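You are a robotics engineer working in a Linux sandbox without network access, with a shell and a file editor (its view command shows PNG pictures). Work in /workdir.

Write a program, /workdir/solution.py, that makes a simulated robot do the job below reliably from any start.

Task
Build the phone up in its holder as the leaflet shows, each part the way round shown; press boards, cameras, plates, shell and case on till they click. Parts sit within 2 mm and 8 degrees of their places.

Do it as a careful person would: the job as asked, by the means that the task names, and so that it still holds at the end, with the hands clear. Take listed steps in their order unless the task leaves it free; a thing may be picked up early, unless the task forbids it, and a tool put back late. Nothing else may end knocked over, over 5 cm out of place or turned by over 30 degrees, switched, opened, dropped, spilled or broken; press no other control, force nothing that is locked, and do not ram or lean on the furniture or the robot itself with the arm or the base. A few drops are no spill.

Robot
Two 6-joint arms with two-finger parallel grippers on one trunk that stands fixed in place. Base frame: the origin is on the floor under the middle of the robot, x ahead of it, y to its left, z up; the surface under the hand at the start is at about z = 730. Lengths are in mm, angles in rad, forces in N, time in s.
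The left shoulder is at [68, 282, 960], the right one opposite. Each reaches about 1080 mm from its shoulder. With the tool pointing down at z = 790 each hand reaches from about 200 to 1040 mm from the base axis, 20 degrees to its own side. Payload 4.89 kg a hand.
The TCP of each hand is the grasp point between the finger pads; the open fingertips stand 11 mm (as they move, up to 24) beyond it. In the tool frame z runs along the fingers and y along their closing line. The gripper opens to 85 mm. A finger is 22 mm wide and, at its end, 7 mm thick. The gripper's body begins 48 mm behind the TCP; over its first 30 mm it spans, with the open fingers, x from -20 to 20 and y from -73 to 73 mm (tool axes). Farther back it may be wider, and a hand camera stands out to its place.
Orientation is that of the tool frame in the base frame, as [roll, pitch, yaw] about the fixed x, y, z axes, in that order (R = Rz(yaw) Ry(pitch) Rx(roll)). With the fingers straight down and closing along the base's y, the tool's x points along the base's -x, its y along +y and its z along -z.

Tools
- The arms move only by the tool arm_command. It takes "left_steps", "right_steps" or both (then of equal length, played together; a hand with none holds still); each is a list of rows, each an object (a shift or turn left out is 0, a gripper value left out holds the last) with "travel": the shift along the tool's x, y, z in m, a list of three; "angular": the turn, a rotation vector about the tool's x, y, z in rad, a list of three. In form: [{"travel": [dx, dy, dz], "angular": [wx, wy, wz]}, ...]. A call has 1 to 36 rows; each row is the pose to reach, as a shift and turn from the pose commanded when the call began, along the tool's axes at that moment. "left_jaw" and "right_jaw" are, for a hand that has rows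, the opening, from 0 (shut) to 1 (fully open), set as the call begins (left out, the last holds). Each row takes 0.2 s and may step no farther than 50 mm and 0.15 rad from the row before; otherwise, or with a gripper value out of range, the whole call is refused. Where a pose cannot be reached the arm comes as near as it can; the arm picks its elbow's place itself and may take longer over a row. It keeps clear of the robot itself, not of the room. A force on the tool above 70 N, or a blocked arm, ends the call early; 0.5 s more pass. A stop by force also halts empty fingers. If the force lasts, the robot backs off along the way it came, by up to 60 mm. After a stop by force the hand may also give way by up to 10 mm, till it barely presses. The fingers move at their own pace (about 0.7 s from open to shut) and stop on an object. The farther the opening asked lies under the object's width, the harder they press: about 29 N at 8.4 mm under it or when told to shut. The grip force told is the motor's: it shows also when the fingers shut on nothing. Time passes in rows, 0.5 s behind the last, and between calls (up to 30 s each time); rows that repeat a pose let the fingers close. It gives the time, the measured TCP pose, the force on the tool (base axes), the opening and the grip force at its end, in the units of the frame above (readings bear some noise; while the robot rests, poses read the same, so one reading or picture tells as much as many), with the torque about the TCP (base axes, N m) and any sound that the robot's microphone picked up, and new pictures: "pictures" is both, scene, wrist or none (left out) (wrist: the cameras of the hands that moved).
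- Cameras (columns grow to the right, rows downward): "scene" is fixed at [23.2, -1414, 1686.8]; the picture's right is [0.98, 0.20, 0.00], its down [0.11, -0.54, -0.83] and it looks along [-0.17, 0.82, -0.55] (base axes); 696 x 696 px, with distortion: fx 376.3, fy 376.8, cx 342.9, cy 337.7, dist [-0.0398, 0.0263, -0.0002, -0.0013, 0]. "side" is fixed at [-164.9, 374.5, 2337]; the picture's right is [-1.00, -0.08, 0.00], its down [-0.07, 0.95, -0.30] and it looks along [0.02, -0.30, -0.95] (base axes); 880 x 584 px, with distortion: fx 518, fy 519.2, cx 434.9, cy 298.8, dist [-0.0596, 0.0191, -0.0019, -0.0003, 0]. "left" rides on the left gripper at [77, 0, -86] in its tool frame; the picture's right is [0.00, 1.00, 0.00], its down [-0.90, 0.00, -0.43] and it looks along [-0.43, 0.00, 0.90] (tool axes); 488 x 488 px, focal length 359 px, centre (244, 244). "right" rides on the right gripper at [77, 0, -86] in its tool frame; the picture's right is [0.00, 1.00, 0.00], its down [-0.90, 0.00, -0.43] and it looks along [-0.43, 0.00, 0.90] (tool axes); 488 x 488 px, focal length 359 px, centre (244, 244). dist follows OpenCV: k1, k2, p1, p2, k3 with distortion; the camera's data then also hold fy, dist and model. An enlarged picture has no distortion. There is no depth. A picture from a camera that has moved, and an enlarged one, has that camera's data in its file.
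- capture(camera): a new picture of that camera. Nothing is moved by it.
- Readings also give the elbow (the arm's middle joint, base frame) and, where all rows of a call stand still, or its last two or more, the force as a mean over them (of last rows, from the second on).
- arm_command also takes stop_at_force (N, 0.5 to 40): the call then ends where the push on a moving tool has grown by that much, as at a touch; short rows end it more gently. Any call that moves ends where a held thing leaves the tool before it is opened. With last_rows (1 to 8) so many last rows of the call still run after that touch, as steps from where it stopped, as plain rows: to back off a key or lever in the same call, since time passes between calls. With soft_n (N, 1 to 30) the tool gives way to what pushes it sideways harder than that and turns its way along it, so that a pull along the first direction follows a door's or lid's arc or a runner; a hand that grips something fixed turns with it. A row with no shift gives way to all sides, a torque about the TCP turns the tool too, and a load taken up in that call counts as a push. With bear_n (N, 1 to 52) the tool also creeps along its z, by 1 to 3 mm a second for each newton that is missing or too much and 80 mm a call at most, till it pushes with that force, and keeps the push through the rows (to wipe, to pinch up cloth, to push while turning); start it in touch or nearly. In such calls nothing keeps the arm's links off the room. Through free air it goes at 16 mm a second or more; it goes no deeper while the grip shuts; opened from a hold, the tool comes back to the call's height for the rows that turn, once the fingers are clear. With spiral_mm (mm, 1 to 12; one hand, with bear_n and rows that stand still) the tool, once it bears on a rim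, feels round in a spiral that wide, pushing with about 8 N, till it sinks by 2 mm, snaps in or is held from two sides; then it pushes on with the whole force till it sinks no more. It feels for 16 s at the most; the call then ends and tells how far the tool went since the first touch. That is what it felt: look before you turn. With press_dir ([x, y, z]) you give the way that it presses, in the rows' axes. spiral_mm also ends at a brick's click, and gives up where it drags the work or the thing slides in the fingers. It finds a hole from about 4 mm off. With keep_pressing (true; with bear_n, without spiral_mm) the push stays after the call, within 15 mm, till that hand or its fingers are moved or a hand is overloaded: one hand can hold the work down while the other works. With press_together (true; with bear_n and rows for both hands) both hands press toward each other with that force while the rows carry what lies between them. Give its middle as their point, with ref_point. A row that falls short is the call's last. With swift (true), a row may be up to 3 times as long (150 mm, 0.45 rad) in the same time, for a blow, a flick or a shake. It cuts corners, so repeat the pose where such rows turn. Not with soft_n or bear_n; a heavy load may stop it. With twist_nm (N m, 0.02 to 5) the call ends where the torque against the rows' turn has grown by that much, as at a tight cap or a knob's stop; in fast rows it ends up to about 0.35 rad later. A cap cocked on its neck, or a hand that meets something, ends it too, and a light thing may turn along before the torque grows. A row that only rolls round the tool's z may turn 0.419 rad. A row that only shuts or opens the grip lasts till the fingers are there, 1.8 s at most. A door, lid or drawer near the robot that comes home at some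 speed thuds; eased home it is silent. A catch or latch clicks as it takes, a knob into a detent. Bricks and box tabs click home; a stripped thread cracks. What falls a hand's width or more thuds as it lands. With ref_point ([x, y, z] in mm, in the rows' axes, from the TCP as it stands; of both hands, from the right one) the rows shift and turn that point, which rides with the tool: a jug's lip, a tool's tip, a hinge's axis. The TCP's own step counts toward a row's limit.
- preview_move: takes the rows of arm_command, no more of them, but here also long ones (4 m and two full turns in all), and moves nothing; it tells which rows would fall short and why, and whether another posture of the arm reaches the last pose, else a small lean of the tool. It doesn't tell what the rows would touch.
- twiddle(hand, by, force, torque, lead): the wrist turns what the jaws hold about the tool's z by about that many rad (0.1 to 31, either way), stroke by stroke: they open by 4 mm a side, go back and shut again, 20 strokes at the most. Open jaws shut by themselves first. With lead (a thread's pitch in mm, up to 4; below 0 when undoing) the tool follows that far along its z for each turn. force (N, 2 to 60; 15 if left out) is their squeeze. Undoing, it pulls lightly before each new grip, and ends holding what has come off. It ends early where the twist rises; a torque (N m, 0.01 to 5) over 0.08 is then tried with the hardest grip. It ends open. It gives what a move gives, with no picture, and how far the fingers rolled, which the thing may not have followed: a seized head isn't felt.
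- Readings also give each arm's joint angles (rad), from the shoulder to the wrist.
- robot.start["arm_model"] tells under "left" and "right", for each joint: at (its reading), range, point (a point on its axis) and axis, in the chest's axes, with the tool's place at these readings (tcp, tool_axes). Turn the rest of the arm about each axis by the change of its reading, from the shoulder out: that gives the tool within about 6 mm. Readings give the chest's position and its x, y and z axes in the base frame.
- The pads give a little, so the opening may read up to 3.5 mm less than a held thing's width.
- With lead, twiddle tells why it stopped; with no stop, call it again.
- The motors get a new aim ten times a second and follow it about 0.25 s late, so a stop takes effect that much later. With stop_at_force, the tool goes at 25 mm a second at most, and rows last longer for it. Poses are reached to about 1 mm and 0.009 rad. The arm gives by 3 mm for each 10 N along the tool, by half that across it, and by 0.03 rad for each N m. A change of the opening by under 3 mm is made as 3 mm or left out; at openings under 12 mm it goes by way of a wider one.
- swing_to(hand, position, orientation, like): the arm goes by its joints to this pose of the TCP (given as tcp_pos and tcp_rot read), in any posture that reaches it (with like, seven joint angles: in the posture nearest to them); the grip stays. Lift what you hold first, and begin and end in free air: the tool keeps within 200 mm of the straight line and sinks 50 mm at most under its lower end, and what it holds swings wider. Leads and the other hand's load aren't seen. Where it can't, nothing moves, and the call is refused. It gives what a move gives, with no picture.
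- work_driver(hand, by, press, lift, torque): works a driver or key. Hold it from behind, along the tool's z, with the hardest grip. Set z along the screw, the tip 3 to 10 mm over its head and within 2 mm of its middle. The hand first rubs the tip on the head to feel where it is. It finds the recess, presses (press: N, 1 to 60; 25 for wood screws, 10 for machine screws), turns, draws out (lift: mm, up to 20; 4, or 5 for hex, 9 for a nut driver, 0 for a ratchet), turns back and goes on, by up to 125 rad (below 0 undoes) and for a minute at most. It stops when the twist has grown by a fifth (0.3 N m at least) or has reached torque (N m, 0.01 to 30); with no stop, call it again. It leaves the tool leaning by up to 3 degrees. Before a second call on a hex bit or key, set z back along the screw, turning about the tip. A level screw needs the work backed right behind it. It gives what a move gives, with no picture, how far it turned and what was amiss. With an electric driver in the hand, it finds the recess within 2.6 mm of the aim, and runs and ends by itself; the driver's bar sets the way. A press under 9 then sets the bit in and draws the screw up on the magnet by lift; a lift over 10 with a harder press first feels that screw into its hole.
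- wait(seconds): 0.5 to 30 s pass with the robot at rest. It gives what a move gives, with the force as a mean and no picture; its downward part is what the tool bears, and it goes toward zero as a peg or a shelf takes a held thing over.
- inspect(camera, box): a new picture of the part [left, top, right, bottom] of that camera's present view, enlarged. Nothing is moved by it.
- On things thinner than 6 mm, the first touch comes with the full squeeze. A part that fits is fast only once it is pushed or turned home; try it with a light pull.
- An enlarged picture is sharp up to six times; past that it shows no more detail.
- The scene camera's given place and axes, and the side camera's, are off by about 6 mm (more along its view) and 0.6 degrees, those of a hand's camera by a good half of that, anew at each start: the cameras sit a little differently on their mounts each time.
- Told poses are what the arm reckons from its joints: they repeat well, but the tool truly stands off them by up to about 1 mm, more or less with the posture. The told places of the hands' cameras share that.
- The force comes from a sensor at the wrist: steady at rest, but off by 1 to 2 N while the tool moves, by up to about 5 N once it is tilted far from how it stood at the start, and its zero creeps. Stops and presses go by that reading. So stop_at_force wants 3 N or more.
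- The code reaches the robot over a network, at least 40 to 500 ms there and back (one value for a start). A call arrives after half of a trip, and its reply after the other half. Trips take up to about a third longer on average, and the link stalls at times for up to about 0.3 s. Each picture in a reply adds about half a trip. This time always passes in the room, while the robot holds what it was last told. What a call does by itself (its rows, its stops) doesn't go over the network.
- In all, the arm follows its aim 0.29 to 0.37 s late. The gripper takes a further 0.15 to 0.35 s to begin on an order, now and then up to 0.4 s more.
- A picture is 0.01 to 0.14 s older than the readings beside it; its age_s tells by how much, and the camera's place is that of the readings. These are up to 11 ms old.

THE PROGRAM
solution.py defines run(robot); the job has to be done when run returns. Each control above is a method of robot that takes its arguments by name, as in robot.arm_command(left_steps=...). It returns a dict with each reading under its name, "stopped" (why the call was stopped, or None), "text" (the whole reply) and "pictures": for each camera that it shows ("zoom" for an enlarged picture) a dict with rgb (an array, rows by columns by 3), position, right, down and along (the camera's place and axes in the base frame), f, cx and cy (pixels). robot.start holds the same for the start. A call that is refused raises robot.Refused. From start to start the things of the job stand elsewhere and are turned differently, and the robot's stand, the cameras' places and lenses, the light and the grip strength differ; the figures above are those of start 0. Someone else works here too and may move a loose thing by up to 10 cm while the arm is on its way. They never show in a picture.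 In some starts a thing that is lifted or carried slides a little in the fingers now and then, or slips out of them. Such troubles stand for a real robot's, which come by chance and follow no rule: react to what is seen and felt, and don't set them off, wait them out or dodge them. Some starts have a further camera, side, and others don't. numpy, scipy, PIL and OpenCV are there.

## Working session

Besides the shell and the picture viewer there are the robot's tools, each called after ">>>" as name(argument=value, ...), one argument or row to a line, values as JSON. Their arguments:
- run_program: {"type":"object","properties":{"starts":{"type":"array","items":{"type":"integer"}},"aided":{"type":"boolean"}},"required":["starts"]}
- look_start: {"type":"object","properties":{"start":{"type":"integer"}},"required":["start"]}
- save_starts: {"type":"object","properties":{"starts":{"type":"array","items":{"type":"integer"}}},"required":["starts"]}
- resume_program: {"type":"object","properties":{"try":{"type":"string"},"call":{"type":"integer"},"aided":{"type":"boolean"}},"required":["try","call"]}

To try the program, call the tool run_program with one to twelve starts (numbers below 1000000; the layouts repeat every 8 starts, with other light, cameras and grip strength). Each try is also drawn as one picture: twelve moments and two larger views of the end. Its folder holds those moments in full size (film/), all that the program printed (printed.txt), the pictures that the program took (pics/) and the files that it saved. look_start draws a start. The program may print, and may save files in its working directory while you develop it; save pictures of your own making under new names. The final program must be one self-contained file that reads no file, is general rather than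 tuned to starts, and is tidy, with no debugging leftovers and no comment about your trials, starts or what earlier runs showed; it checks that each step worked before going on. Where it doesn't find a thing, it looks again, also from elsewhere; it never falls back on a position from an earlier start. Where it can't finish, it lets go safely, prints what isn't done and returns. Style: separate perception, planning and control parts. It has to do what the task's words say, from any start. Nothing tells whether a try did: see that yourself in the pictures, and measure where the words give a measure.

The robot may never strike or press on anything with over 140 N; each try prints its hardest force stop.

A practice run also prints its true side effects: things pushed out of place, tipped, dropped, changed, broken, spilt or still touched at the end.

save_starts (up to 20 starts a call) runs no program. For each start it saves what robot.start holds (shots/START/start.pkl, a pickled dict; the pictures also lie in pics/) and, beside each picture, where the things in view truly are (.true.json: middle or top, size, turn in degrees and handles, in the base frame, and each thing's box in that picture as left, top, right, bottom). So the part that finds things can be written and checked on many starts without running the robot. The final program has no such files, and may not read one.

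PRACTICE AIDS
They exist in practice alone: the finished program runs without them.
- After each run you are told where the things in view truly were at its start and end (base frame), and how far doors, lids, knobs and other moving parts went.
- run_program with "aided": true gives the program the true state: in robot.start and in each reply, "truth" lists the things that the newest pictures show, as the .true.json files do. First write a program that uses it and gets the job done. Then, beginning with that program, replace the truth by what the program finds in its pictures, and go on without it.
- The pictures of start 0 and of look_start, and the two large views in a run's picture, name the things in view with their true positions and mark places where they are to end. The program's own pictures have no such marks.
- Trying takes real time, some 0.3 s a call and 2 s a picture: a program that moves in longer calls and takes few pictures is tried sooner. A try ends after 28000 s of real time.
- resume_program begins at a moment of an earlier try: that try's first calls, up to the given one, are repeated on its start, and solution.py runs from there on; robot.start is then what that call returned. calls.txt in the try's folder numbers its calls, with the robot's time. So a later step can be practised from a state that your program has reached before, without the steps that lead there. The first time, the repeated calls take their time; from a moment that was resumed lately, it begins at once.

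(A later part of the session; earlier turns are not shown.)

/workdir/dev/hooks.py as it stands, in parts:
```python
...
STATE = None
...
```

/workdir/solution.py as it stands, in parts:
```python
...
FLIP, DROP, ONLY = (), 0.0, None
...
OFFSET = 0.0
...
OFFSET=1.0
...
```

```bash
cd /workdir && cat dev/src/50_job.py
```

```text
# ======================================================================================
# The job
# ======================================================================================

TABLE_HEIGHT = 730.0
CLICK_FORCES = (22, 31, 40)
LIGHT, FIRM = 1.2, 6.0  # how far under a part's width the jaws go; a firm pinch slips off a plate that is upside down
HANDLINGS, PATIENCE = 24, 1800      # the most handlings and seconds that are spent on one part
PLAUSIBLE, CERTAIN = 0.8, 0.95      # the scores from which a close sighting is believed at a pinch, and at once
VIEW_SPAN = 225.0
CLOSE_VIEWS = ((0, 27), (0, -10), (60, -10), (0, 55))    # the hand's yaw and pitch, the best first


class Worker:
    """One arm's share of the job."""

    def __init__(self, robot, side, fitted):
        self.arm, self.fitted = Arm(robot, side), fitted
        self.sign = 1 if side == 'left' else -1
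        self.parts = [part for part in PARTS if part.side == side]
        self.home = placed(upright(), (470, 400 * self.sign, TABLE_HEIGHT + 280))
        self.bench = None
        self.imprint = None     # how the part in the hand looked when it was gripped

    # ---- Getting about and looking ----

    def travel(self, target, jaw=None):
        self.arm.travel(target, self.bench.height(SAFE) if self.bench else TABLE_HEIGHT + 100, jaw)

    def park(self):
        try:
            self.travel(self.home, WIDEST)
        except OutOfReach:
            self.arm.unwind(self.home)

    def withdraw(self):
        """Parks the arm if it can be, whatever came before."""
        try:
            self.park()
        except (Trouble, self.arm.robot.Refused) as trouble:
            print(f'Not parked: {trouble}.')

    def view(self, point, yaw, pitch, away, radius=None):
        """A picture of the point with the open hand turned and leant so, in degrees.

        The hand keeps to the middle of the bench, and leans outwards for what lies beside that.
        """
        frame = self.bench.chassis if self.bench else np.eye(4)
        aside = apply(inv(frame), point)[1]
        roll = turn(EX, np.sign(aside) * np.arcsin(np.clip((abs(aside) - VIEW_SPAN) / away, 0, 0.6)))
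        target = viewpoint(point, frame @ roll @ upright(yaw, pitch), away, self.arm.camera)
        tips = target @ self.arm.tips(WIDEST)
        if self.bench and not self.bench.has_room(tips) or not self.arm.reachable(tips):
            raise OutOfReach(f'the {self.arm.side} hand cannot look from there')
        self.travel(target, WIDEST)
        return self.arm.look(point, radius) if radius else self.arm.look()

    @staticmethod
    def mask(view, solids):
        for S in solids:
            view.hide(apply(S, CUBE))

    def close_views(self, part, T):
        """Two views of the part from different sides, or three once a grasp has failed."""
        shape, views = SHAPES[part.name], []
        middle = apply(T, shape.middle)
        for yaw, pitch in CLOSE_VIEWS:
            if len(views) < 2 + bool(self.bench.failed):
                with suppress(OutOfReach):
                    views.append(self.view(middle, yaw * self.sign, pitch, 200 + shape.radius / 2, shape.radius + 11))
        for view in views:
            if part is SIM and self.bench.in_slot(T):
                view.hide(apply(self.bench.chassis, ABOVE_SLOT))
            elif self.bench.over_chassis(middle):
                view.rim = self.bench.height(RIBS)
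        return views

    # ---- Learning the bench ----

    def get_bearings(self):
        """Finds the chassis and the tray, and by the empty chassis calibrates the camera and the fingers."""
        arm = self.arm
        for x, y in ((560, 0), (560, 200), (560, -200), (400, 0)):
            view = self.view(np.array([x, y, TABLE_HEIGHT]), 0, 25, 380)
            score, chassis = find_flat('chassis from afar', view, TABLE_HEIGHT - MAT, rad(np.arange(0, 360, 8)), 3)
            if score < 1:
                continue
            self.bench = Bench(arm.side, chassis, self.fitted, arm.reachable)
            middle = apply(chassis, (0, 0, FLOOR))
            views = [self.view(middle, yaw * self.sign, pitch, 200, 72) for yaw, pitch in ((0, 25), (0, -10), (60, 0), (-90, 0))]
            mount, chassis, quality = calibrate(views, chassis)
            if quality > 0.75:
                break
            self.bench = None
        else:
            raise Trouble('no empty chassis is to be seen')
        arm.mount, self.bench.chassis = mount, chassis
        floor = chassis @ shift(0, -10, FLOOR) @ upright() @ inv(arm.tips(0))
        self.travel(shift(z=8) @ floor, 0)
        if not arm.feel(shift(z=-6) @ floor):
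            raise Trouble('the floor of the chassis is not where it was seen')
        arm.go(shift(z=-1.2) @ arm.aim)
        arm.stretch[2] += arm.tcp[2, 3] - floor[2, 3]
        self.travel(shift(z=8) @ floor, 16)
        tips = arm.tcp @ arm.tips(arm.opening)
        arm.stretch[:2] += find_fingers(arm.look(apply(tips, (PAD_HALF_WIDTH, 0, -5)), 18), tips, arm.opening)
        view = self.view(apply(chassis, (-40, 190 * self.sign, TRAY)), 0, 25, 420)
        score, self.bench.tray = find_flat('tray', view, self.bench.height(TRAY), heading(chassis) + rad(np.arange(-30, 31, 3)), 4)
        if score < 1:
            raise Trouble(f'the {arm.side} tray is not to be seen')
        x, y = SHAPES['tray'].size[:2] / 2 - 12
        views = [self.view(apply(self.bench.tray, (end * x, -self.sign * y, 0)), 0, 25, 200, 36) for end in (1, -1)]
        self.bench.tray = refine_flat('tray', views, self.bench.tray)

    def survey(self):
        """Looks over the tray and notes where its parts lie now."""
        bench = self.bench
        view = self.view(bench.tray[:3, 3], 0, 25, 400, 142)
        self.mask(view, bench.blocks(HOLDER_BLOCKS + CHASSIS_BLOCKS))
        waiting = [part for part in self.parts if part not in self.fitted]
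        elsewhere = {part: T for part, T in bench.loose.items() if not pick_pixels(view.clear, view.project([T[:3, 3]]))[0]}
        waiting = [part for part in waiting if part not in elsewhere]
        found = sort_out(waiting, view, bench.height(TRAY + 4), bench.loose)
        found = {part: best_way_round(part, T, bench.loose.get(part, bench.chassis)) for part, T in found.items()}
        bench.loose = {**elsewhere, **found}

    def examine(self, part, T):
        """How well close views bear out that the part lies at about T, and its pose there."""
        bench, shape = self.bench, SHAPES[part.name]
        for _ in range(2):
            views = self.close_views(part, T) if bench.in_bounds(T[:3, 3]) else []
            if len(views) < 2:
                return 0, T
            sighting = measure(part, views, T, partial(bench.doubt, part))
            if np.allclose(T, bench.delivery(part)):
                seated = in_place(part, views, T)
                agreed = sighting.score() > PLAUSIBLE and distance(shape, sighting.pose, seated.pose) < 2
                beaten = part is not SIM and face_up(sighting.pose) and sighting.merit() > seated.merit() + 0.22
                shows = seated.markings > 0.2 and seated.score() > PLAUSIBLE and not beaten
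                if (agreed or shows) and bench.delivered(part, seated.pose):
                    return np.inf, seated.pose
            moved = distance(shape, sighting.pose, T)
            T = bench.rested(part, sighting.pose)
            if sighting.score() < 0.6 or moved < 9:
                break
        return sighting.score(), T

    def guesses(self, part):
        """Poses at which the part may lie: where it was last, then what pictures from round about suggest."""
        bench = self.bench
        last = bench.loose.get(part)
        if last is not None:
            yield last
        centre = (bench.stand(part) if last is None else last)[:3, 3]
        spots = [apply(bench.chassis, (x, y * self.sign, TRAY + 4)) for x in (-140, 40) for y in (-60, 90, 240)]
        spots = [np.r_[centre[:2], bench.height(TRAY + 4)], apply(bench.chassis, (0, 0, FLOOR + 4))] + spots
        for yaw, enough in ((0, 0.85), (40 * self.sign, 0.7)):
            for spot in sorted(spots, key=lambda spot: norm(spot[:2] - centre[:2])):
                try:
                    view = self.view(spot, yaw, 25, 340, 115)
                except OutOfReach:
                    continue
                self.mask(view, [S for other, T in bench.loose.items() if other != part for S in T @ part_solids(other)])
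                if spot[2] < bench.height(0):
                    self.mask(view, bench.blocks(HOLDER_BLOCKS + CHASSIS_BLOCKS))
                sightings = [sighting for sighting in search(part, view, spot[2]) if bench.in_bounds(sighting.pose[:3, 3])]
                yield from (sighting.pose for sighting in sightings[:3] if sighting.score() > enough)

    def locate(self, part):
        """The part's pose: the first that close views leave in no doubt, or else the likeliest."""
        bench, tried, likeliest, certainty = self.bench, [], None, 0.5
        last = bench.loose.get(part, bench.chassis)
        for guess in self.guesses(part):
            if any(bench.is_at(guess, other, 3, 9, 15) for other in tried):
                continue
            tried.append(guess)
            score, T = self.examine(part, guess)
            belief = score - bench.doubt(part, T) - 0.1 * (not face_up(T))
            if score > PLAUSIBLE and belief > certainty:
                likeliest, certainty = T, belief
            if certainty >= max(CERTAIN - 0.012 * (len(tried) - 1), 0.6):
                break
        if likeliest is None:
            raise Lost(f'the {part.name} is not to be found')
        bench.sighted.append((part, likeliest))
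        bench.loose[part] = best_way_round(part, likeliest, last)
        return bench.loose[part]

    # ---- Handling a part ----

    def pick(self, part, T, grasp):
        """Grips the part; gives its pose in the tool's frame."""
        arm, shape = self.arm, SHAPES[part.name]
        tool = grasp.tips @ inv(arm.tips(grasp.width))
        rise = shape.size.max() * np.sin(tilt(inv(levelled(T)) @ T)) / 2 + 14
        self.travel(shift(*(rise * grasp.way)) @ T @ tool, grasp.width + 2 * grasp.slack)
        arm.trim(grasp.way)
        sighting = follow(part, arm.look(apply(T, shape.middle), shape.radius + 5), T, arm.tcp)
        if sighting.score() < 0.7 or norm(sighting.pose[:3, 3] - T[:3, 3]) > 2.5:
            raise Trouble(f'the {part.name} no longer lies where it was')
        T = shift(*(sighting.pose[:2, 3] - T[:2, 3])) @ T
        if arm.lower(T @ tool, grasp.way) > 1.5:
            raise Trouble(f'the fingers met something beside the {part.name}')
        for _ in range(1 if grasp.pinch else 3):
            sighting = self.close_on(part, T, grasp)
            if angle_between(sighting.pose, T) < rad(6):
                held = inv(arm.tcp) @ sighting.pose
                arm.load = apply(held, shape.corners)
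                return held
            arm.set_jaw(grasp.width + RELEASE)
        raise Trouble(f'the {part.name} lies askew between the fingers')

    def close_on(self, part, T, grasp):
        """Closes the fingers on the part at T; gives a sighting of it between them."""
        arm, shape = self.arm, SHAPES[part.name]
        squeeze = LIGHT if grasp.pinch and T[2, 2] < 0 and not part.tumbles else FIRM
        arm.narrowest = grasp.width - squeeze / 2
        if grasp.pinch:
            arm.pinch(grasp.width - squeeze, grasp.way)
        else:
            arm.set_jaw(grasp.width - LIGHT)
            arm.set_jaw(grasp.width - squeeze)
        if arm.opening > grasp.width + 1.5:
            arm.set_jaw(arm.opening + RELEASE)
            raise Trouble(f'the fingers closed on something wider than the {part.name}')
        if not arm.holding():
            raise Trouble(f'the fingers did not close on the {part.name}')
        held = inv(arm.tcp) @ T
        held[1, 3] += arm.stretch[1] - apply(held, part_solids(part)[0][:3, 3])[1]
        view = arm.look(apply(arm.tcp @ held, shape.middle), shape.radius + 5)
        sighting, self.imprint = as_gripped(part, view, arm.tcp @ held, arm.tcp)
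        if sighting.score() < 0.6:
            raise Trouble(f'the {part.name} is not seen between the fingers')
        return sighting

    def check_hold(self, part, held):
        """The part's pose in the tool's frame as the camera sees it now."""
        arm, shape = self.arm, SHAPES[part.name]
        if not arm.holding():
            raise Trouble(f'the {part.name} slipped out of the fingers')
        view = arm.look(apply(arm.tcp @ held, shape.middle), shape.radius + 5)
        sighting = in_hand(self.imprint, view, arm.tcp @ held, arm.tcp)
        if sighting.edges < 0.45:
            raise Trouble(f'the {part.name} is not seen in the fingers')
        held = inv(arm.tcp) @ sighting.pose
        arm.load = apply(held, shape.corners)
        return held

    def set_down(self, part, held, width, goal):
        """Carries the part to the goal, or as near above it as the fingers have room to open."""
        arm, bench = self.arm, self.bench
        self.travel(shift(z=bench.height(SAFE - 8) - goal[2, 3]) @ goal @ inv(held))
        held = self.check_hold(part, held)
        drop = release_height(goal @ inv(held) @ arm.tips(width), width, bench.obstacles(part), margin=0.4)[0]
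        target = shift(z=drop) @ goal @ inv(held)
        arm.go(shift(z=max(bench.height(14.5) - goal[2, 3] - drop, 7) if goal[2, 3] > bench.height(0) else 7) @ target, step=5)
        arm.trim()
        arm.lower(target)

    def feed_slot(self, part, held, goal):
        """Carries the SIM carrier to its slot and feeds it in as far as the fingers allow."""
        arm, bench = self.arm, self.bench
        inwards = bench.chassis[:3, 0]
        depth = SHAPES[part.name].size[0] - SLOT_ENTRY
        before = goal @ shift(x=-depth - 5)

        def feed(target, force):
            arm.go(target, step=1.5, stop_at_force=force)
            return depth + ((arm.tcp @ held)[:3, 3] - goal[:3, 3]) @ inwards

        self.travel(shift(z=12) @ before @ inv(held))
        held = self.check_hold(part, held)
        arm.go(shift(z=6) @ before @ inv(held), step=3)
        arm.trim()
        arm.lower(before @ inv(held))
        held = self.check_hold(part, held)
        for y, z in ((0, 0), (0, 0.4), (0, -0.4), (0, 0.8), (0, -0.8), (0.6, 0), (-0.6, 0), (0, 1.2), (0, -1.2)):
            aside = shift(*(bench.chassis[:3, :3] @ (0, y, z)))
            arm.go(aside @ before @ shift(x=-2.2) @ inv(held), step=3.6)
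            arm.trim(-inwards)
            inside = feed(aside @ goal @ inv(held), 4)
            if 3 < inside < depth - 1:
                inside = feed(aside @ goal @ inv(held), 8)
            if inside > depth - 2.5:
                return
        arm.go(before @ inv(held), step=3)
        raise Trouble(f'the {part.name} does not go into its slot')

    def let_go(self, width):
        arm = self.arm
        if arm.opening < width + RELEASE:
            arm.set_jaw(width + RELEASE)
        arm.load = arm.load[:0]
        arm.go(shift(z=8) @ arm.aim, step=2.7, rest=0)

    def draw(self, part, T, drag):
        """Draws the part along with the shut fingers."""
        arm = self.arm
        target = drag.tips @ inv(arm.tips(0))
        self.travel(shift(z=9) @ target, 0)
        arm.trim()
        self.bench.loose[part] = shift(*arm.drag(target, [drag.pull])) @ T

    def move(self, part, T, plan):
        """Takes the part one step nearer to its place."""
        arm, bench = self.arm, self.bench
        width, origin = plan.grasp.width, None
        try:
            held = self.pick(part, T, plan.grasp)
            origin = arm.aim
            arm.go(shift(z=6) @ origin, step=2, rest=0)
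            if part is SIM and np.allclose(plan.goal, bench.delivery(part)):
                self.feed_slot(part, held, plan.goal)
            else:
                self.set_down(part, held, width, plan.goal)
            bench.loose[part], bench.failed = plan.goal, []
        except Trouble:
            bench.failed.append(T @ plan.grasp.tips)
            if origin is not None and arm.holding():
                self.travel(shift(z=10) @ origin)
                arm.lower(origin)
            elif origin is not None:
                bench.loose[part] = bench.fallen(part, arm.tcp @ held)
            raise
        finally:
            self.let_go(width)

    def press(self, part, heard):
        """Presses the part into its seat with the shut fingers; tells whether it sits home.

        A part that hangs on the rim of its seat is first rubbed round, so that it drops in.
        """
        arm, seat = self.arm, self.bench.seat(part)
        x, y, pitch = part.thumb
        spot = seat @ shift(x, y, part.height)
        target = spot @ upright(0, pitch) @ shift(x=PAD_HALF_WIDTH * np.sign(pitch)) @ inv(arm.tips(0))
        highest = 2.6 if part.clicks else 1.1

        def touch():
            arm.feel(shift(z=-3) @ target)
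            return arm.tcp[2, 3] - target[2, 3]

        self.travel(shift(z=9) @ target, 0)
        arm.trim()
        proud = touch()
        if highest < proud < part.guide + 2.5:
            arm.go(shift(z=proud + 2.5) @ target)
            arm.drag(shift(z=proud) @ target, [(1.2 + 0.15 * k) * turn(EZ, 1.3 * k)[:3, 0] for k in range(10)])
            arm.go(shift(z=proud + 2.5) @ target)
            proud = touch()
        for force in CLICK_FORCES if part.clicks else (6,):
            if not -1.2 < proud < highest:
                break
            arm.push(-EZ, force)
            if arm.clicks > heard or not part.clicks:
                return True
            proud = touch()
        self.bench.loose[part] = shift(z=proud / 2) @ seat
        return False

    def push_in(self, part):
        """Pushes the SIM carrier home with the side of the shut fingers; tells whether it is flush."""
        arm, chassis = self.arm, self.bench.chassis
        flush = chassis @ shift(WALL - PAD_HALF_WIDTH, part.seat[1], -1.5) @ upright() @ inv(arm.tips(0))
        inwards = chassis[:3, 0]
        self.travel(shift(*(-(SLOT_ENTRY + 8) * inwards)) @ flush, 0)
        for force in (4, 8, 8, 8, 11, 11, 11):
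            arm.go(shift(*((1 + force / 3) * inwards)) @ flush, step=2, stop_at_force=force)
            left = (flush[:3, 3] - arm.tcp[:3, 3]) @ inwards
            if left < 0.5:
                break
        arm.go(shift(*(-6 * inwards)) @ arm.aim, step=3)
        mouth = chassis @ shift(WALL, part.seat[1], part.seat[2] + part.height / 2)
        return left < 1 and slot_filled(self.view(mouth[:3, 3], 0, -30, 200, 24), mouth)

    def fit(self, part):
        """Brings the part to its place and makes it fast."""
        bench, heard, presses, draws = self.bench, self.arm.clicks, 0, 0
        self.survey()
        deadline = self.arm.time + PATIENCE
        for count in takewhile(lambda _: self.arm.time < deadline, range(HANDLINGS)):
            try:
                T = self.locate(part)
                if bench.delivered(part, T) and (presses < 3 or part is SIM):
                    presses += 1
                    if self.push_in(part) if part is SIM else self.press(part, heard):
                        del bench.loose[part]
                        self.fitted.append(part)
                        return
                    continue
                plan = bench.plan(part, T, 0.6 * count)
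                if (not plan or plan.grasp.pinch) and draws < 4 and (drag := bench.way_home(part, T)):
                    presses, draws = min(presses, 2), draws + 1
                    self.draw(part, T, drag)
                elif plan:
                    presses = draws = 0
                    self.move(part, T, plan)
                elif drag := bench.way_out(part, T, count % 3):
                    presses = 0
                    self.draw(part, T, drag)
                else:
                    raise Trouble(f'there is no way to get at the {part.name}')
            except Lost:
                raise
            except Trouble as trouble:
                print(f'Trying again: {trouble}.')
                if isinstance(trouble, OutOfReach):
                    self.park()
        raise Trouble(f'the {part.name} could not be fitted')


def assemble(workers, fitted):
    for side in ('right', 'left'):
        if workers[side].bench is None:
            workers[side].get_bearings()
            if side == 'right':
                workers[side].park()
    busy = workers['left']
    for part in PARTS[len(fitted):]:
        if workers[part.side] is not busy:
            busy.park()
            busy = workers[part.side]
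        busy.fit(part)
    busy.park()


def run(robot):
    fitted = []
    workers = {side: Worker(robot, side, fitted) for side in ('left', 'right')}
    try:
        assemble(workers, fitted)
    except (Trouble, robot.Refused) as trouble:
        print(f'Stopped: {trouble}. Not done: {", ".join(part.name for part in PARTS if part not in fitted) or "nothing"}.')
        for worker in workers.values():
            worker.withdraw()
```

```bash
cd /workdir && python3 dev/build.py hooks.py && grep -c "def experiment\|STATE = pickle\|FLIP=\|DROP=\|OFFSET=" solution.py; cat dev/hooks.py; sed -n 215,408p dev/src/30_planning.py
```

```text
0
# ---------------- dev hooks ----------------
import os, pickle, base64, time, traceback, builtins
np.set_printoptions(precision=2, suppress=True, linewidth=170)
STATE = None
SKIP = ()
CAP = 1500
class Spy:
    def __init__(s, robot, n=0): s._r, s.n, s.start, s.Refused, s.truth, s.log = robot, n, robot.start, robot.Refused, {}, []
    def __getattr__(s, k):
        f = getattr(s._r, k)
        def g(**a):
            if s.n > CAP: raise RuntimeError('cap')
            r = s.last = f(**a); s.n += 1
            for t in r.get('truth') or []: s.truth[t['name']] = t
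            for l in r.get('text', '').splitlines():
                if l.startswith('heard') or (k == 'arm_command' and 'short' in l): print('  #%d' % s.n, l[:170])
            if r.get('stopped') and 'changed by as much' not in r['stopped']: print('  #%d' % s.n, r['stopped'][:170])
            return r
        return g
SPY = None; WORKERS = None; REC = []
def rel(T, part):
    b = WORKERS[part.side].bench; x = untwist(inv(b.chassis) @ T); return '%s %s' % (x[:3].round(1), np.degrees(x[3:]).round(1))
def off(A, B):
    x = untwist(inv(A) @ B); return '%s %s' % (x[:3], np.degrees(x[3:]).round(1))
def wrap(owner, name, after):
    f = owner[name] if isinstance(owner, dict) else getattr(owner, name)
    def g(*a, **k):
        r = f(*a, **k); after(r, *a, **k); return r
    owner.__setitem__(name, g) if isinstance(owner, dict) else setattr(owner, name, g)
def _look(v, arm, *a): v.call = SPY.n; LOOKED[SPY.n] = (v.pose, arm.tcp)
LOOKED = {}
wrap(Arm, 'look', _look)
def rec(kind, part, views, T, r, tool=None):
    REC.append(dict(kind=kind, part=part.name, calls=[v.call for v in views], poses=[v.pose for v in views], clear=[np.packbits(v.clear) for v in views] if any(v.clear[8:-8,8:-8].min()==0 for v in views) else None, T=T, out=r.pose, tool=tool, score=(r.edges, r.colour), chassis=WORKERS[part.side].bench.chassis))
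def _m(r, part, views, T, *_):
    rec('measure', part, views, T, r); b = WORKERS[part.side].bench
    print(' #%d measure %.2f/%.2f/%.2f' % (SPY.n, *r[1:4]), 'seat ' + off(b.seat(part), best_way_round(part, r.pose, b.chassis)) if norm(r.pose[:2, 3] - b.seat(part)[:2, 3]) < 15 else rel(r.pose, part))
wrap(globals(), 'measure', _m)
def _f(kind):
    def g(r, part, view, T, tool): rec(kind, part, [view], T, r, tool); print(' #%d %s %.2f/%.2f' % (SPY.n, kind, r.edges, r.colour), off(T, r.pose), 'open %.1f' % WORKERS[part.side].arm.opening)
    return g
wrap(globals(), 'follow', _f('follow')); wrap(globals(), 'as_gripped', lambda r, *a: _f('gripped')(r[0], *a))
def _h(r, imp, view, T, tool):
    part = next(p for p in PARTS if SHAPES[p.name].prisms is imp.prisms); rec('in_hand', part, [view], T, r, tool)
    print(' #%d in_hand %.2f' % (SPY.n, r.edges), '' if r.pose is T else 'SLID %s %.1f' % (tool[:3, :3].T @ (apply(r.pose, imp.middle) - apply(T, imp.middle)), np.degrees(angle_between(T, r.pose))), 'open %.1f' % WORKERS[part.side].arm.opening)
wrap(globals(), 'in_hand', _h)
def _ip(r, part, views, T): rec('in_place', part, views, T, r); print(' #%d in_place %.2f/%.2f/%.2f' % (SPY.n, *r[1:4]), off(T, r.pose))
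wrap(globals(), 'in_place', _ip)
def _p(p, b, part, T, *_):
    if p is None: return print(' no plan')
    g = p.grasp; e = lambda M: '%.0f/%.0f' % (np.degrees(attitude(M)[2]), np.degrees(np.arccos(min(1, -M[2, 2]))) * np.sign(M[2, 0] + 1e-6))
    print(' plan %.1f w %.1f pinch %d slack %.1f at %s pick %s -> %s %s' % (p.cost, g.width, g.pinch, g.slack, g.tips[:3, 3].round(1), e(T @ g.tips), (inv(b.chassis) @ p.goal)[:3, 3].round(), e(p.goal @ g.tips)))
wrap(Bench, 'plan', _p)
wrap(globals(), 'plan_drag', lambda r, part, T, *a: print(' nudge', r and ((r[0][:3, 3] - apply(T, SHAPES[part.name].middle)).round(1), round(np.degrees(attitude(r[0])[2])), r[1].round(1))))
wrap(Arm, 'drag', lambda r, arm, *a: print(' #%d dragged' % SPY.n, r, 'F', arm.force))
import sys
def caller(*names):
    fr = sys._getframe(3)
    return fr.f_locals if fr.f_code.co_name in names else None
def _lower(left, arm, *a):
    v = caller('set_down')
    if v: print('  drop %.1f left %.1f' % (v['drop'], left), arm.force, untwist(inv(v['goal']) @ arm.tcp @ v['held'])[:3])
wrap(Arm, 'lower', _lower)
def _feel(r, arm, target, *a):
    v = caller('touch')
    if v: print('  touch %.2f' % (arm.tcp[2, 3] - v['target'][2, 3]))
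wrap(Arm, 'feel', _feel)
def _push(r, arm, d, force):
    v = caller('press')
    if v: print('  press %d %.2f' % (force, r[2, 3] - v['target'][2, 3]), arm.clicks - v['heard'])
wrap(Arm, 'push', _push)
def _go(r, arm, *a, **k):
    v = caller('feed', 'push_in')
    if v and 'stop_at_force' in k:
        if 'flush' in v: print('  pushed %.2f' % ((v['flush'][:3, 3] - arm.tcp[:3, 3]) @ v['inwards']), arm.force)
        else: print('    got', untwist(inv(v['goal']) @ arm.tcp @ v['held'])[:3], arm.force)
wrap(Arm, 'go', _go)
def _b(r, w): print('bearings', w.arm.side, w.bench.chassis[:3, 3], 'stretch', w.arm.stretch, 'tray', off(w.bench.chassis, w.bench.tray))
wrap(Worker, 'get_bearings', _b)
def _s(r, w):
    miss = [p.name for p in w.parts if p not in w.fitted and p not in w.bench.loose]
    if miss: print(' #%d survey misses' % SPY.n, miss)
wrap(Worker, 'survey', _s)
def state():
    return dict(n=SPY.n, fitted=[p.name for p in WORKERS['left'].fitted], **{k: dict(camera=w.arm.camera, mount=w.arm.mount, stretch=w.arm.stretch, aim=w.arm.aim, chassis=w.bench.chassis, tray=w.bench.tray, loose={p.name: T for p, T in w.bench.loose.items()}) for k, w in WORKERS.items() if w.bench})
STATES = {}
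def _ti(s, *a):
    Exception.__init__(s, *a)
    for w in (WORKERS or {}).values():
        if w.bench and norm(w.arm.aim[:3, 3] - w.home[:3, 3]) > 1: print('  #%d T: tcp-aim' % SPY.n, w.arm.tcp[:3, 3] - w.arm.aim[:3, 3], 'F', w.arm.force, 'open', w.arm.opening, (w.arm.stopped or '')[:60])
Trouble.__init__ = _ti
_fit = Worker.fit
def fit(w, part):
    STATES[SPY.n] = state(); print('== %s (call %d, cpu %.0f)' % (part.name, SPY.n, time.process_time()))
    if part.name in SKIP: return w.fitted.append(part)
    return _fit(w, part)
Worker.fit = fit
_assemble = assemble
def assemble(workers, fitted):
    global WORKERS
    WORKERS = workers
    if STATE:
        PN = {p.name: p for p in PARTS}; fitted += [PN[n] for n in STATE['fitted']]
        for k, w in workers.items():
            d = STATE[k]; w.arm.camera, w.arm.mount, w.arm.stretch, w.arm.aim = d['camera'], d['mount'], d['stretch'], d['aim'] if norm(d['aim'][:3, 3] - w.arm.tcp[:3, 3]) < 3 else w.arm.tcp
            w.bench = Bench(k, d['chassis'], fitted, w.arm.reachable); w.bench.tray = d['tray']; w.bench.loose = {PN[n]: T for n, T in d['loose'].items()}
    return (globals().get('experiment') or _assemble)(workers, fitted)
_run = run
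def run(robot):
    global SPY
    SPY = Spy(robot, STATE['n'] if STATE else 0)
    if STATE:
        SPY.start = dict(SPY.wait(seconds=0.5)); SPY.start['pictures'] = {k: SPY.capture(camera=k)['pictures'][k] for k in ('left', 'right')}
    try: _run(SPY)
    except Exception: print(traceback.format_exc()[-900:])
    finally:
        if WORKERS and all(w.bench for w in WORKERS.values()): STATES[SPY.n] = state()
        pickle.dump(dict(rec=REC, states=STATES, looked=LOOKED), open('dev.pkl', 'wb')); print('end call', SPY.n, 'cpu %.0f' % time.process_time()); print('.' * 1500 if os.environ.get('X') else ' ' * 2600 + '.')
        holds = []
        for tips in (placed(upright(yaw), middle) for yaw in (0, 30, -30, 60, -60, 90)):
            hand = tips @ hand_solids(0)
            contact = headroom(hand[0:4:2], grown(solids, -1.5, 0), EZ, spots)
            free = contact > np.max([headroom(hand, here, EZ, spots + share * pull) for share in np.linspace(0, 1, 7)], 0)
            holds += [(norm(spot), shift(*spot[:2], z) @ tips) for spot, z in zip(spots[free], contact[free])]
        if holds:
            return Drag(min(holds, key=lambda hold: hold[0])[1], pull)
    return None


class Bench:
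    """What one arm knows of the bench, in the terms of its own readings."""

    def __init__(self, side, chassis, fitted, reachable):
        self.side, self.chassis, self.fitted, self.reachable = side, chassis, fitted, reachable
        self.tray = None
        self.loose = {}     # where the parts that aren't fitted were last known
        self.failed = []    # the tip frames of grasps that did not hold
        self.sighted = []   # each part and pose that a handling has set out from

    def height(self, level):
        return self.chassis[2, 3] + level

    def seat(self, part):
        return self.chassis @ shift(*part.seat)

    def stand(self, part):
        return self.tray @ shift(*part.stand, PEDESTAL - TRAY)

    def pedestal(self, part):
        x, y = SHAPES[part.name].size[:2] * PEDESTAL_SHARE / 2
        return self.stand(part) @ solid(-x, x, -y, y, MAT - PEDESTAL, 0)

    def over_chassis(self, point):
        return bool(np.all(np.abs(apply(inv(self.chassis), point)[:2]) < SHAPES['chassis'].size[:2] / 2))

    def blocks(self, table):
        return self.chassis @ np.array([solid(*row[:4], MAT, row[4]) for row in table])

    def supports(self):
        """The table, the holder, the tray and its pedestals."""
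        x, y = SHAPES['tray'].size[:2] / 2
        fixed = [self.chassis @ solid(-500, 500, -600, 600, MAT - 30, MAT), self.tray @ solid(-x, x, -y, y, MAT - TRAY - 5, 0)]
        return np.array([*fixed, *self.blocks(HOLDER_BLOCKS), *(self.pedestal(part) for part in PARTS if part.side == self.side)])

    def neighbours(self, but):
        """The loose parts, with room for what a distant picture leaves open."""
        return [S for part, T in self.loose.items() if part != but for S in grown(T @ part_solids(part), 1, 3)]

    def surroundings(self):
        """The unknown things behind and beside the work area."""
        return self.chassis @ np.array([shift(110, 0, MAT) @ turn(EY, rad(27)) @ solid(0, 300, -600, 600, 0, 400),
                                        solid(-250, 200, 340, 600, MAT, 115), solid(-250, 200, -600, -340, MAT, 115)])

    def obstacles(self, but):
        """All that the hand must keep off."""
        fitted = [S for part in self.fitted if part != but for S in self.seat(part) @ part_solids(part)]
        return np.array([*self.supports(), *self.surroundings(), *self.blocks(CHASSIS_BLOCKS), *fitted, *self.neighbours(but)])

    def in_bounds(self, point):
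        """Whether the point lies in the work area."""
        x, y, z = apply(inv(self.chassis), point)
        return -225 < x < 115 and abs(y) < 335 and MAT - 15 < z < 35

    def has_room(self, tips):
        """Whether the open hand, with its tip frame there, keeps off the surroundings."""
        return headroom(tips @ hand_solids(WIDEST), grown(self.surroundings(), -5, 0))[0] <= 0

    def can_lie(self, part, T):
        """Whether a part at T neither floats nor is sunk into what bears it, nor sticks backwards in the slot."""
        solids = T @ part_solids(part)
        if part is SIM and self.in_slot(T @ turn(EZ, np.pi)):
            return False
        if self.over_chassis(apply(T, SHAPES[part.name].middle)) and corners_of(solids)[:, 2].min() < self.height(-1):
            return False
        sunk = headroom(grown(solids[:1], -1.5, 0), self.supports())[0] > 2.5
        return not sunk and headroom(grown(solids, 1.5, 0), self.obstacles(part))[0] > -3

    def doubt(self, part, T):
        """What speaks against a part at T: that it can't lie so, or that handling it from there changed nothing."""
        before = sum(other == part and distance(SHAPES[part.name], T, P) < 2 and T[2, :3] @ P[2, :3] > 0.94 for other, P in self.sighted)
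        return 0.5 * (not self.can_lie(part, self.rested(part, T))) + 0.04 * before

    def rested(self, part, T):
        """A measured pose, levelled if it is nearly level and set on what bears it if it nearly is."""
        shape = SHAPES[part.name]
        if angle_between(T, levelled(T)) < rad(4):
            T = centred(shape, levelled(T), apply(T, shape.middle))
            levels = (MAT, TRAY, PEDESTAL, FLOOR)
        else:
            levels = (MAT, TRAY)
        lowest = corners_of(T @ part_solids(part))[:, 2].min()
        bearing = [self.height(level) - lowest for level in levels]
        gap = min(bearing, key=abs)
        return shift(z=gap) @ T if abs(gap) < 1.4 else T

    def fallen(self, part, T):
        """Where a part that is lost at T is likeliest to lie."""
        T = centred(SHAPES[part.name], levelled(T), apply(T, SHAPES[part.name].middle))
        return shift(z=headroom(T @ part_solids(part), self.obstacles(part))[0]) @ T

    def stands(self, part, lie, turning):
        """Poses on free pedestals where the part can wait, lying so, each with a cost.

        For turning it over, the fingers must be able to reach down beside the pedestal.
        """
        shape, options = SHAPES[part.name], []
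        for owner in (other for other in PARTS if other.side == self.side):
            for quarter in range(4):
                T = turn(EZ, quarter * np.pi / 2) @ lie
                size, room = np.abs(T[:3, :3]) @ shape.size, SHAPES[owner.name].size[:2] * PEDESTAL_SHARE
                T = centred(shape, self.stand(owner) @ T, apply(self.stand(owner), (0, 0, size[2] / 2)))
                others = np.array(self.neighbours(part) or [self.chassis @ solid(-1, 1, -1, 1, -1, 1)])
                if np.any(room < 0.3 * size[:2]) or headroom(grown(T @ part_solids(part), 4, 0), others)[0] > 0:
                    continue
                if turning and size[1] > room[1] + 2 and size[1] >= size[0] - 1:
                    options.append((T, owner.stand[0] / 30))
                elif not turning and np.all(room < size[:2] - 1):
                    options.append((T, 0.5 * (owner != part) + 4 * (quarter > 0) + owner.stand[0] / 300))
        return sorted(options, key=lambda option: option[1])[:6]

    def delivery(self, part):
        """Where the fingers bring the part: its seat, or for the SIM carrier the mouth of its slot."""
        return self.seat(part) @ shift(x=-SLOT_ENTRY * (part is SIM))

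    def in_slot(self, T):
        """Whether the nose of the SIM carrier, at T, is inside its slot."""
        x, y, z = apply(inv(self.seat(SIM)) @ T, (SHAPES[SIM.name].high[0], 0, 0))
        return x > SHAPES[SIM.name].low[0] and abs(y) < 2.5 and abs(z) < 2.5 and angle_between(T, self.chassis) < rad(14)

    def delivered(self, part, T):
        return self.in_slot(T) if part is SIM else self.is_at(T, self.seat(part), 1.6, max(part.guide + 0.6, 3.2), 7)

    def way_home(self, part, T):
        """How a part that has just missed its seat can be drawn into it, or None."""
        middle, seat = SHAPES[part.name].middle, self.seat(part)
        off = (apply(seat, middle) - apply(T, middle)) * (1, 1, 0)
        if part is SIM or norm(off) > 11 or tilt(T) > rad(32) or angle_between(levelled(T), seat) > rad(7):
            return None
        return plan_drag(part, T, self.obstacles(part), [1.15 * off + 0.8 * unit(off)])

    def way_out(self, part, T, skip):
        """How a part that can't be gripped can be drawn into the open, so many of the best ways aside; or None."""
        obstacles = self.obstacles(part)
        return plan_drag(part, T, obstacles, ways_out(part, T, obstacles)[skip:])

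    def is_at(self, T, goal, sideways, proud, angle):
        off = (inv(goal) @ T)[:3, 3]
        return norm(off[:2]) < sideways and -1 < off[2] < proud and angle_between(T, goal) < rad(angle)

    def clearings(self, part, lies):
        """Poses on the free mat with the part in one of these lies, each with a cost."""
        shape, options = SHAPES[part.name], []
        for lie, eighth, x in product(lies, range(8), CLEARING):
            T = centred(shape, turn(EZ, eighth * np.pi / 4) @ lie, np.array([x, 0, 0]))
            options.append((self.chassis @ shift(z=MAT - apply(T, shape.corners)[:, 2].min()) @ T, 0))
        return options

    def plan(self, part, T, haste=0.0):
        """The next handling of the part: to its seat if a grasp allows that, else aside into a better lie.

        With more haste, a poorer grasp is good enough to go straight to the seat.
        """
        obstacles = self.obstacles(part)

        def onward(start):
            return plan_handling(part, start, [(self.delivery(part), 0)], obstacles, part.guide, self.reachable, self.failed)

        def aside(goals, fall=0):
            fresh = [(goal, cost) for goal, cost in goals if not self.is_at(T, goal, 3, 2, 10)]
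            return plan_handling(part, T, fresh, obstacles, fall, self.reachable, self.failed)

        def let_topple(angle):
            return aside(self.clearings(part, [turn(axis, sign * angle) for axis in (EX, EY) for sign in (1, -1)]), 6)

        up, same = up_axis(T), pose(rotation=np.round((turn(EZ, -heading_of(levelled(T))) @ levelled(T))[:3, :3]))
        if up[2] < 0 and not part.tumbles:
            return let_topple(TIPPING) or aside(self.stands(part, same, False)) or aside(self.clearings(part, [same]))
        direct, stands = onward(T), self.stands(part, np.eye(4), False)[:4]
        later = [(goal, cost, onward(goal)) for goal, cost in stands]
        least = min((plan.cost for _, _, plan in later if plan), default=np.inf)
        excess = direct.cost - least if direct and not direct.grasp.pinch else np.inf
        if excess < 1.2 + haste:
            return direct
        plan = aside([(goal, cost + plan.cost - least) for goal, cost, plan in later if plan])
        if plan or direct:
            return plan if plan and excess > 0.4 * plan.cost else direct
        if up[2] < 1 and not part.tumbles:
            return let_topple(TIPPING / 2) or let_topple(TIPPING)
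        plan = aside(self.stands(part, turn(EX, np.pi / 2), True)) if up[2] < 0 else None
        return plan or aside(self.stands(part, same, up[2] < 1)) or aside(self.clearings(part, [same]))
```

```bash
cd /workdir && cat dev/log.sh; dev/log.sh 040_start5 boar 30 | cut -c1-200
```

```text
#!/bin/bash
# log.sh run from-part lines
awk -v p="$2" '$0 ~ "^== "p {on=1} on' /workdir/runs/$1/printed.txt | grep -v '^\.\.\.' | head -${3:-30} | cut -c1-150 | sed 's/  */ /g'
== board shield (call 800, cpu 286)
 #806 measure 0.88/0.88/0.95 [ 40.4 178.9 -12.5] [21.1 0.2 -3.6]
 plan 1.6 w 34.1 pinch 0 slack 2.5 at [ 0. -3.5 -1.1] pick 87/-9 -> [-139. 255. -10.] 90/12
 #809 follow 0.89/0.90 [-0.13 -0.23 0.15] [-1.8 0.2 -0.2] open 38.7
 #814 gripped 0.74/0.76 [-0.06 0.45 0.01] [-1. 1.6 -0.3] open 34.1
 #817 in_hand 0.98 open 34.1
 drop 0.0 left -0.4 [-0.9 0.1 0.1] [-0.22 0.03 -0.42]
 #829 measure 0.89/0.89/0.94 [-139.4 255.3 -10. ] [-0. 0. 0.5]
 plan 3.8 w 26.1 pinch 0 slack 2.5 at [ 0. 0. -1.9] pick 1/0 -> [-7. 39. 9.] 0/0
 #832 follow 0.91/0.75 [0.19 0.02 0.05] [ 0.1 -0.5 0. ] open 31.7
 #837 gripped 0.72/0.66 [0.42 0.03 0.09] [ 0.7 -0.5 -0.2] open 26.0
 OFFSET -3.5 1.5
 #840 in_hand 0.95 open 26.0
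 drop 2.7 left 0.4 [-0.7 0.3 -0.1] [-0.21 0.22 3.09]
 #851 measure 0.86/0.86/0.91 seat [-3.83 1.7 0.68] [ 0.7 2.8 -0. ]
 #851 in_place 0.62/0.62/0.82 [1.52 1.51 0.34] [ 0.4 1.5 -0. ]
 plan 10.9 w 26.1 pinch 1 slack 2.5 at [-10.5 0. 3.6] pick 0/20 -> [-139. 255. -10.] 0/20
 nudge (array([0. , 0. , 0.5]), 0, array([ 5.1, -2.3, -0. ]))
 #857 dragged [ 5.11 -2.27 0. ] F [-0.7 0.5 -0.2]
 #862 measure 0.87/0.87/0.89 seat [-3.71 1.69 0.45] [0.5 2.8 0.1]
 plan 11.1 w 26.1 pinch 1 slack 2.5 at [-10.5 0. 3.9] pick 0/20 -> [-139. 255. -10.] 0/20
 nudge (array([0. , 0. , 0.5]), 0, array([ 5. , -2.3, -0. ]))
 #868 dragged [ 4.97 -2.26 0. ] F [-0.6 0.5 -0.7]
 #873 measure 0.87/0.87/0.95 seat [-3.91 1.68 0.9 ] [ 0.6 3.5 -0. ]
 plan 10.9 w 26.1 pinch 1 slack 2.5 at [-10.5 0. 3.6] pick 0/20 -> [-139. 255. -10.] 0/20
 nudge (array([0. , 0. , 0.5]), 0, array([ 5.2, -2.2, -0. ]))
 #879 dragged [ 5.2 -2.24 0. ] F [-0.8 1.1 -0.5]
 #884 measure 0.86/0.86/0.90 seat [-3.78 1.58 0.76] [0.5 2.7 0.1]
 plan 10.9 w 26.1 pinch 1 slack 2.5 at [-10.5 0. 3.6] pick 0/20 -> [-139. 255. -10.] 0/20
 nudge (array([0. , 0. , 0.5]), 0, array([ 5.1, -2.1, -0. ]))
```

>>> run_program(
  starts=[84,85,86,87,88,89,90,91,92,93,94,95],
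)

```text
start 84: the program ran to its end; ended at 1044 s after 629 calls; force stops 0; side effects: none; picture: runs/041_start84/film.png
truly, at the start (base frame, mm): earpiece middle [595.0, 258.0, 736.0], turned -86.0 degrees; loudspeaker middle [461.0, 239.0, 736.0], turned -93.0 degrees; lithium battery middle [630.0, -165.0, 743.0], turned -90.0 degrees; sim carrier middle [620.0, -252.0, 740.0], turned -85.0 degrees; main board middle [530.0, 195.0, 741.0], turned -90.0 degrees; board shield middle [616.0, 216.0, 738.0], turned -79.0 degrees; small camera middle [617.0, 140.0, 743.0], turned -95.0 degrees; charging board middle [582.0, 159.0, 735.0], turned -64.0 degrees; antenna plate middle [531.0, 239.0, 738.0], turned -100.0 degrees; rear shell middle [440.0, -200.0, 743.0], turned -90.0 degrees; bumper case middle [535.0, -200.0, 745.0], turned -90.0 degrees; precision driver middle [662.0, 351.0, 795.0], turned -90.0 degrees; precision driver middle [626.0, 351.0, 795.0], turned -90.0 degrees; precision driver middle [662.0, 387.0, 795.0], turned -90.0 degrees; precision driver middle [626.0, 387.0, 795.0], turned -90.0 degrees; phone chassis middle [580.0, 0.0, 755.0], turned -90.0 degrees
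truly, at the end (base frame, mm): earpiece middle [581.0, 57.0, 756.0], turned -90.0 degrees; loudspeaker middle [593.0, -50.0, 756.0], turned -89.0 degrees; lithium battery middle [580.0, -8.0, 756.0], turned -90.0 degrees; sim carrier middle [563.0, 39.0, 753.0], turned -90.0 degrees; main board middle [573.0, 39.0, 757.0], turned -90.0 degrees; board shield middle [573.0, 39.0, 760.0], turned -90.0 degrees; small camera middle [599.0, 40.0, 756.0], turned -91.0 degrees; charging board middle [567.0, -50.0, 755.0], turned -90.0 degrees; antenna plate middle [580.0, -50.0, 760.0], turned -89.0 degrees; rear shell middle [580.0, 0.0, 759.0], turned -90.0 degrees; bumper case middle [580.0, 0.0, 758.0], turned -90.0 degrees; precision driver middle [626.0, 387.0, 795.0], turned -90.0 degrees; precision driver middle [626.0, 423.0, 795.0], turned -90.0 degrees; precision driver middle [626.0, 351.0, 795.0], turned -90.0 degrees; precision driver middle [626.0, 459.0, 795.0], turned -90.0 degrees; spare bit middle [548.0, 392.0, 748.0], turned -90.0 degrees
                                                                                                                                                                                                                                                                                                                                                                                                                                                                                                                                                                                                                                                                                                                                                                                                                                                                                                                                                                                                                                                                                                                                                                                                                                                                                                                                                                               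                                                                                                                                                                                                                                                                                                                                                                                                                                                                                                                                                                                                                                                                                                                                                                                                                                                                                                                                                                                                                                                                                                                                                                                                                   .

start 85: the program ran to its end; ended at 1067 s after 576 calls; force stops 0; side effects: none; picture: runs/041_start85/film.png
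truly, at the start (base frame, mm): vibration motor middle [440.0, 140.0, 743.0], turned -90.0 degrees; earpiece middle [606.0, 251.0, 738.0], turned -61.0 degrees; loudspeaker middle [475.0, 192.0, 736.0], turned -97.0 degrees; lithium battery middle [630.0, -165.0, 743.0], turned -90.0 degrees; sim carrier middle [630.0, -250.0, 741.0], turned -90.0 degrees; main board middle [530.0, 177.0, 739.0], turned -91.0 degrees; board shield middle [620.0, 179.0, 738.0], turned -94.0 degrees; large camera middle [440.0, 195.0, 744.0], turned -90.0 degrees; small camera middle [530.0, 140.0, 743.0], turned -90.0 degrees; charging board middle [620.0, 140.0, 742.0], turned -90.0 degrees; antenna plate middle [530.0, 255.0, 741.0], turned -90.0 degrees; rear shell middle [440.0, -200.0, 743.0], turned -90.0 degrees; bumper case middle [535.0, -200.0, 745.0], turned -90.0 degrees; precision driver middle [626.0, 351.0, 795.0], turned -90.0 degrees; precision driver middle [662.0, 351.0, 795.0], turned -90.0 degrees; precision driver middle [626.0, 387.0, 795.0], turned -90.0 degrees
truly, at the end (base frame, mm): vibration motor middle [599.0, 30.0, 756.0], turned -90.0 degrees; earpiece middle [580.0, 58.0, 756.0], turned -89.0 degrees; loudspeaker middle [593.0, -50.0, 756.0], turned -89.0 degrees; lithium battery middle [581.0, -7.0, 756.0], turned -90.0 degrees; main board middle [573.0, 39.0, 757.0], turned -90.0 degrees; board shield middle [573.0, 39.0, 760.0], turned -89.0 degrees; large camera middle [599.0, 55.0, 757.0], turned -90.0 degrees; small camera middle [599.0, 41.0, 756.0], turned -90.0 degrees; charging board middle [567.0, -50.0, 755.0], turned -89.0 degrees; antenna plate middle [580.0, -50.0, 760.0], turned -90.0 degrees; rear shell middle [580.0, 1.0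, 759.0], turned -90.0 degrees; bumper case middle [580.0, 1.0, 758.0], turned -90.0 degrees; precision driver middle [626.0, 387.0, 795.0], turned -90.0 degrees; precision driver middle [626.0, 423.0, 795.0], turned -90.0 degrees; precision driver middle [626.0, 351.0, 795.0], turned -90.0 degrees; precision driver middle [626.0, 459.0, 795.0], turned -90.0 degrees
                                                                                                                                                                                                                                                                                                                                                                                                                                                                                                                                                                                                                                                                                                                                                                                                                                                                                                                                                                                                                                                                                                                                                                                                                                                                                                                                                                                                                                                                                                                                                                                                                                                                                                                                                                                                                                                                                                                                                                                                                                                                                                               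                                                                                                                                                                                                                                                                                                                                                                                                                                                                                   .

start 86: the program ran to its end; ended at 1147 s after 596 calls; force stops 0; side effects: none; picture: runs/041_start86/film.png
truly, at the start (base frame, mm): earpiece middle [622.0, 241.0, 736.0], turned 91.0 degrees; lithium battery middle [630.0, -165.0, 743.0], turned -90.0 degrees; sim carrier middle [632.0, -249.0, 741.0], turned -95.0 degrees; main board middle [539.0, 194.0, 741.0], turned -91.0 degrees; board shield middle [612.0, 195.0, 741.0], turned -91.0 degrees; small camera middle [530.0, 140.0, 743.0], turned -90.0 degrees; charging board middle [620.0, 140.0, 742.0], turned -90.0 degrees; antenna plate middle [530.0, 255.0, 741.0], turned -90.0 degrees; rear shell middle [440.0, -200.0, 743.0], turned -90.0 degrees; bumper case middle [528.0, -204.0, 745.0], turned -86.0 degrees; precision driver middle [626.0, 351.0, 795.0], turned -90.0 degrees; precision driver middle [662.0, 351.0, 795.0], turned -90.0 degrees; precision driver middle [626.0, 387.0, 795.0], turned -90.0 degrees; precision driver middle [662.0, 387.0, 795.0], turned -90.0 degrees; precision driver middle [626.0, 423.0, 795.0], turned -90.0 degrees; precision driver middle [662.0, 423.0, 795.0], turned -90.0 degrees
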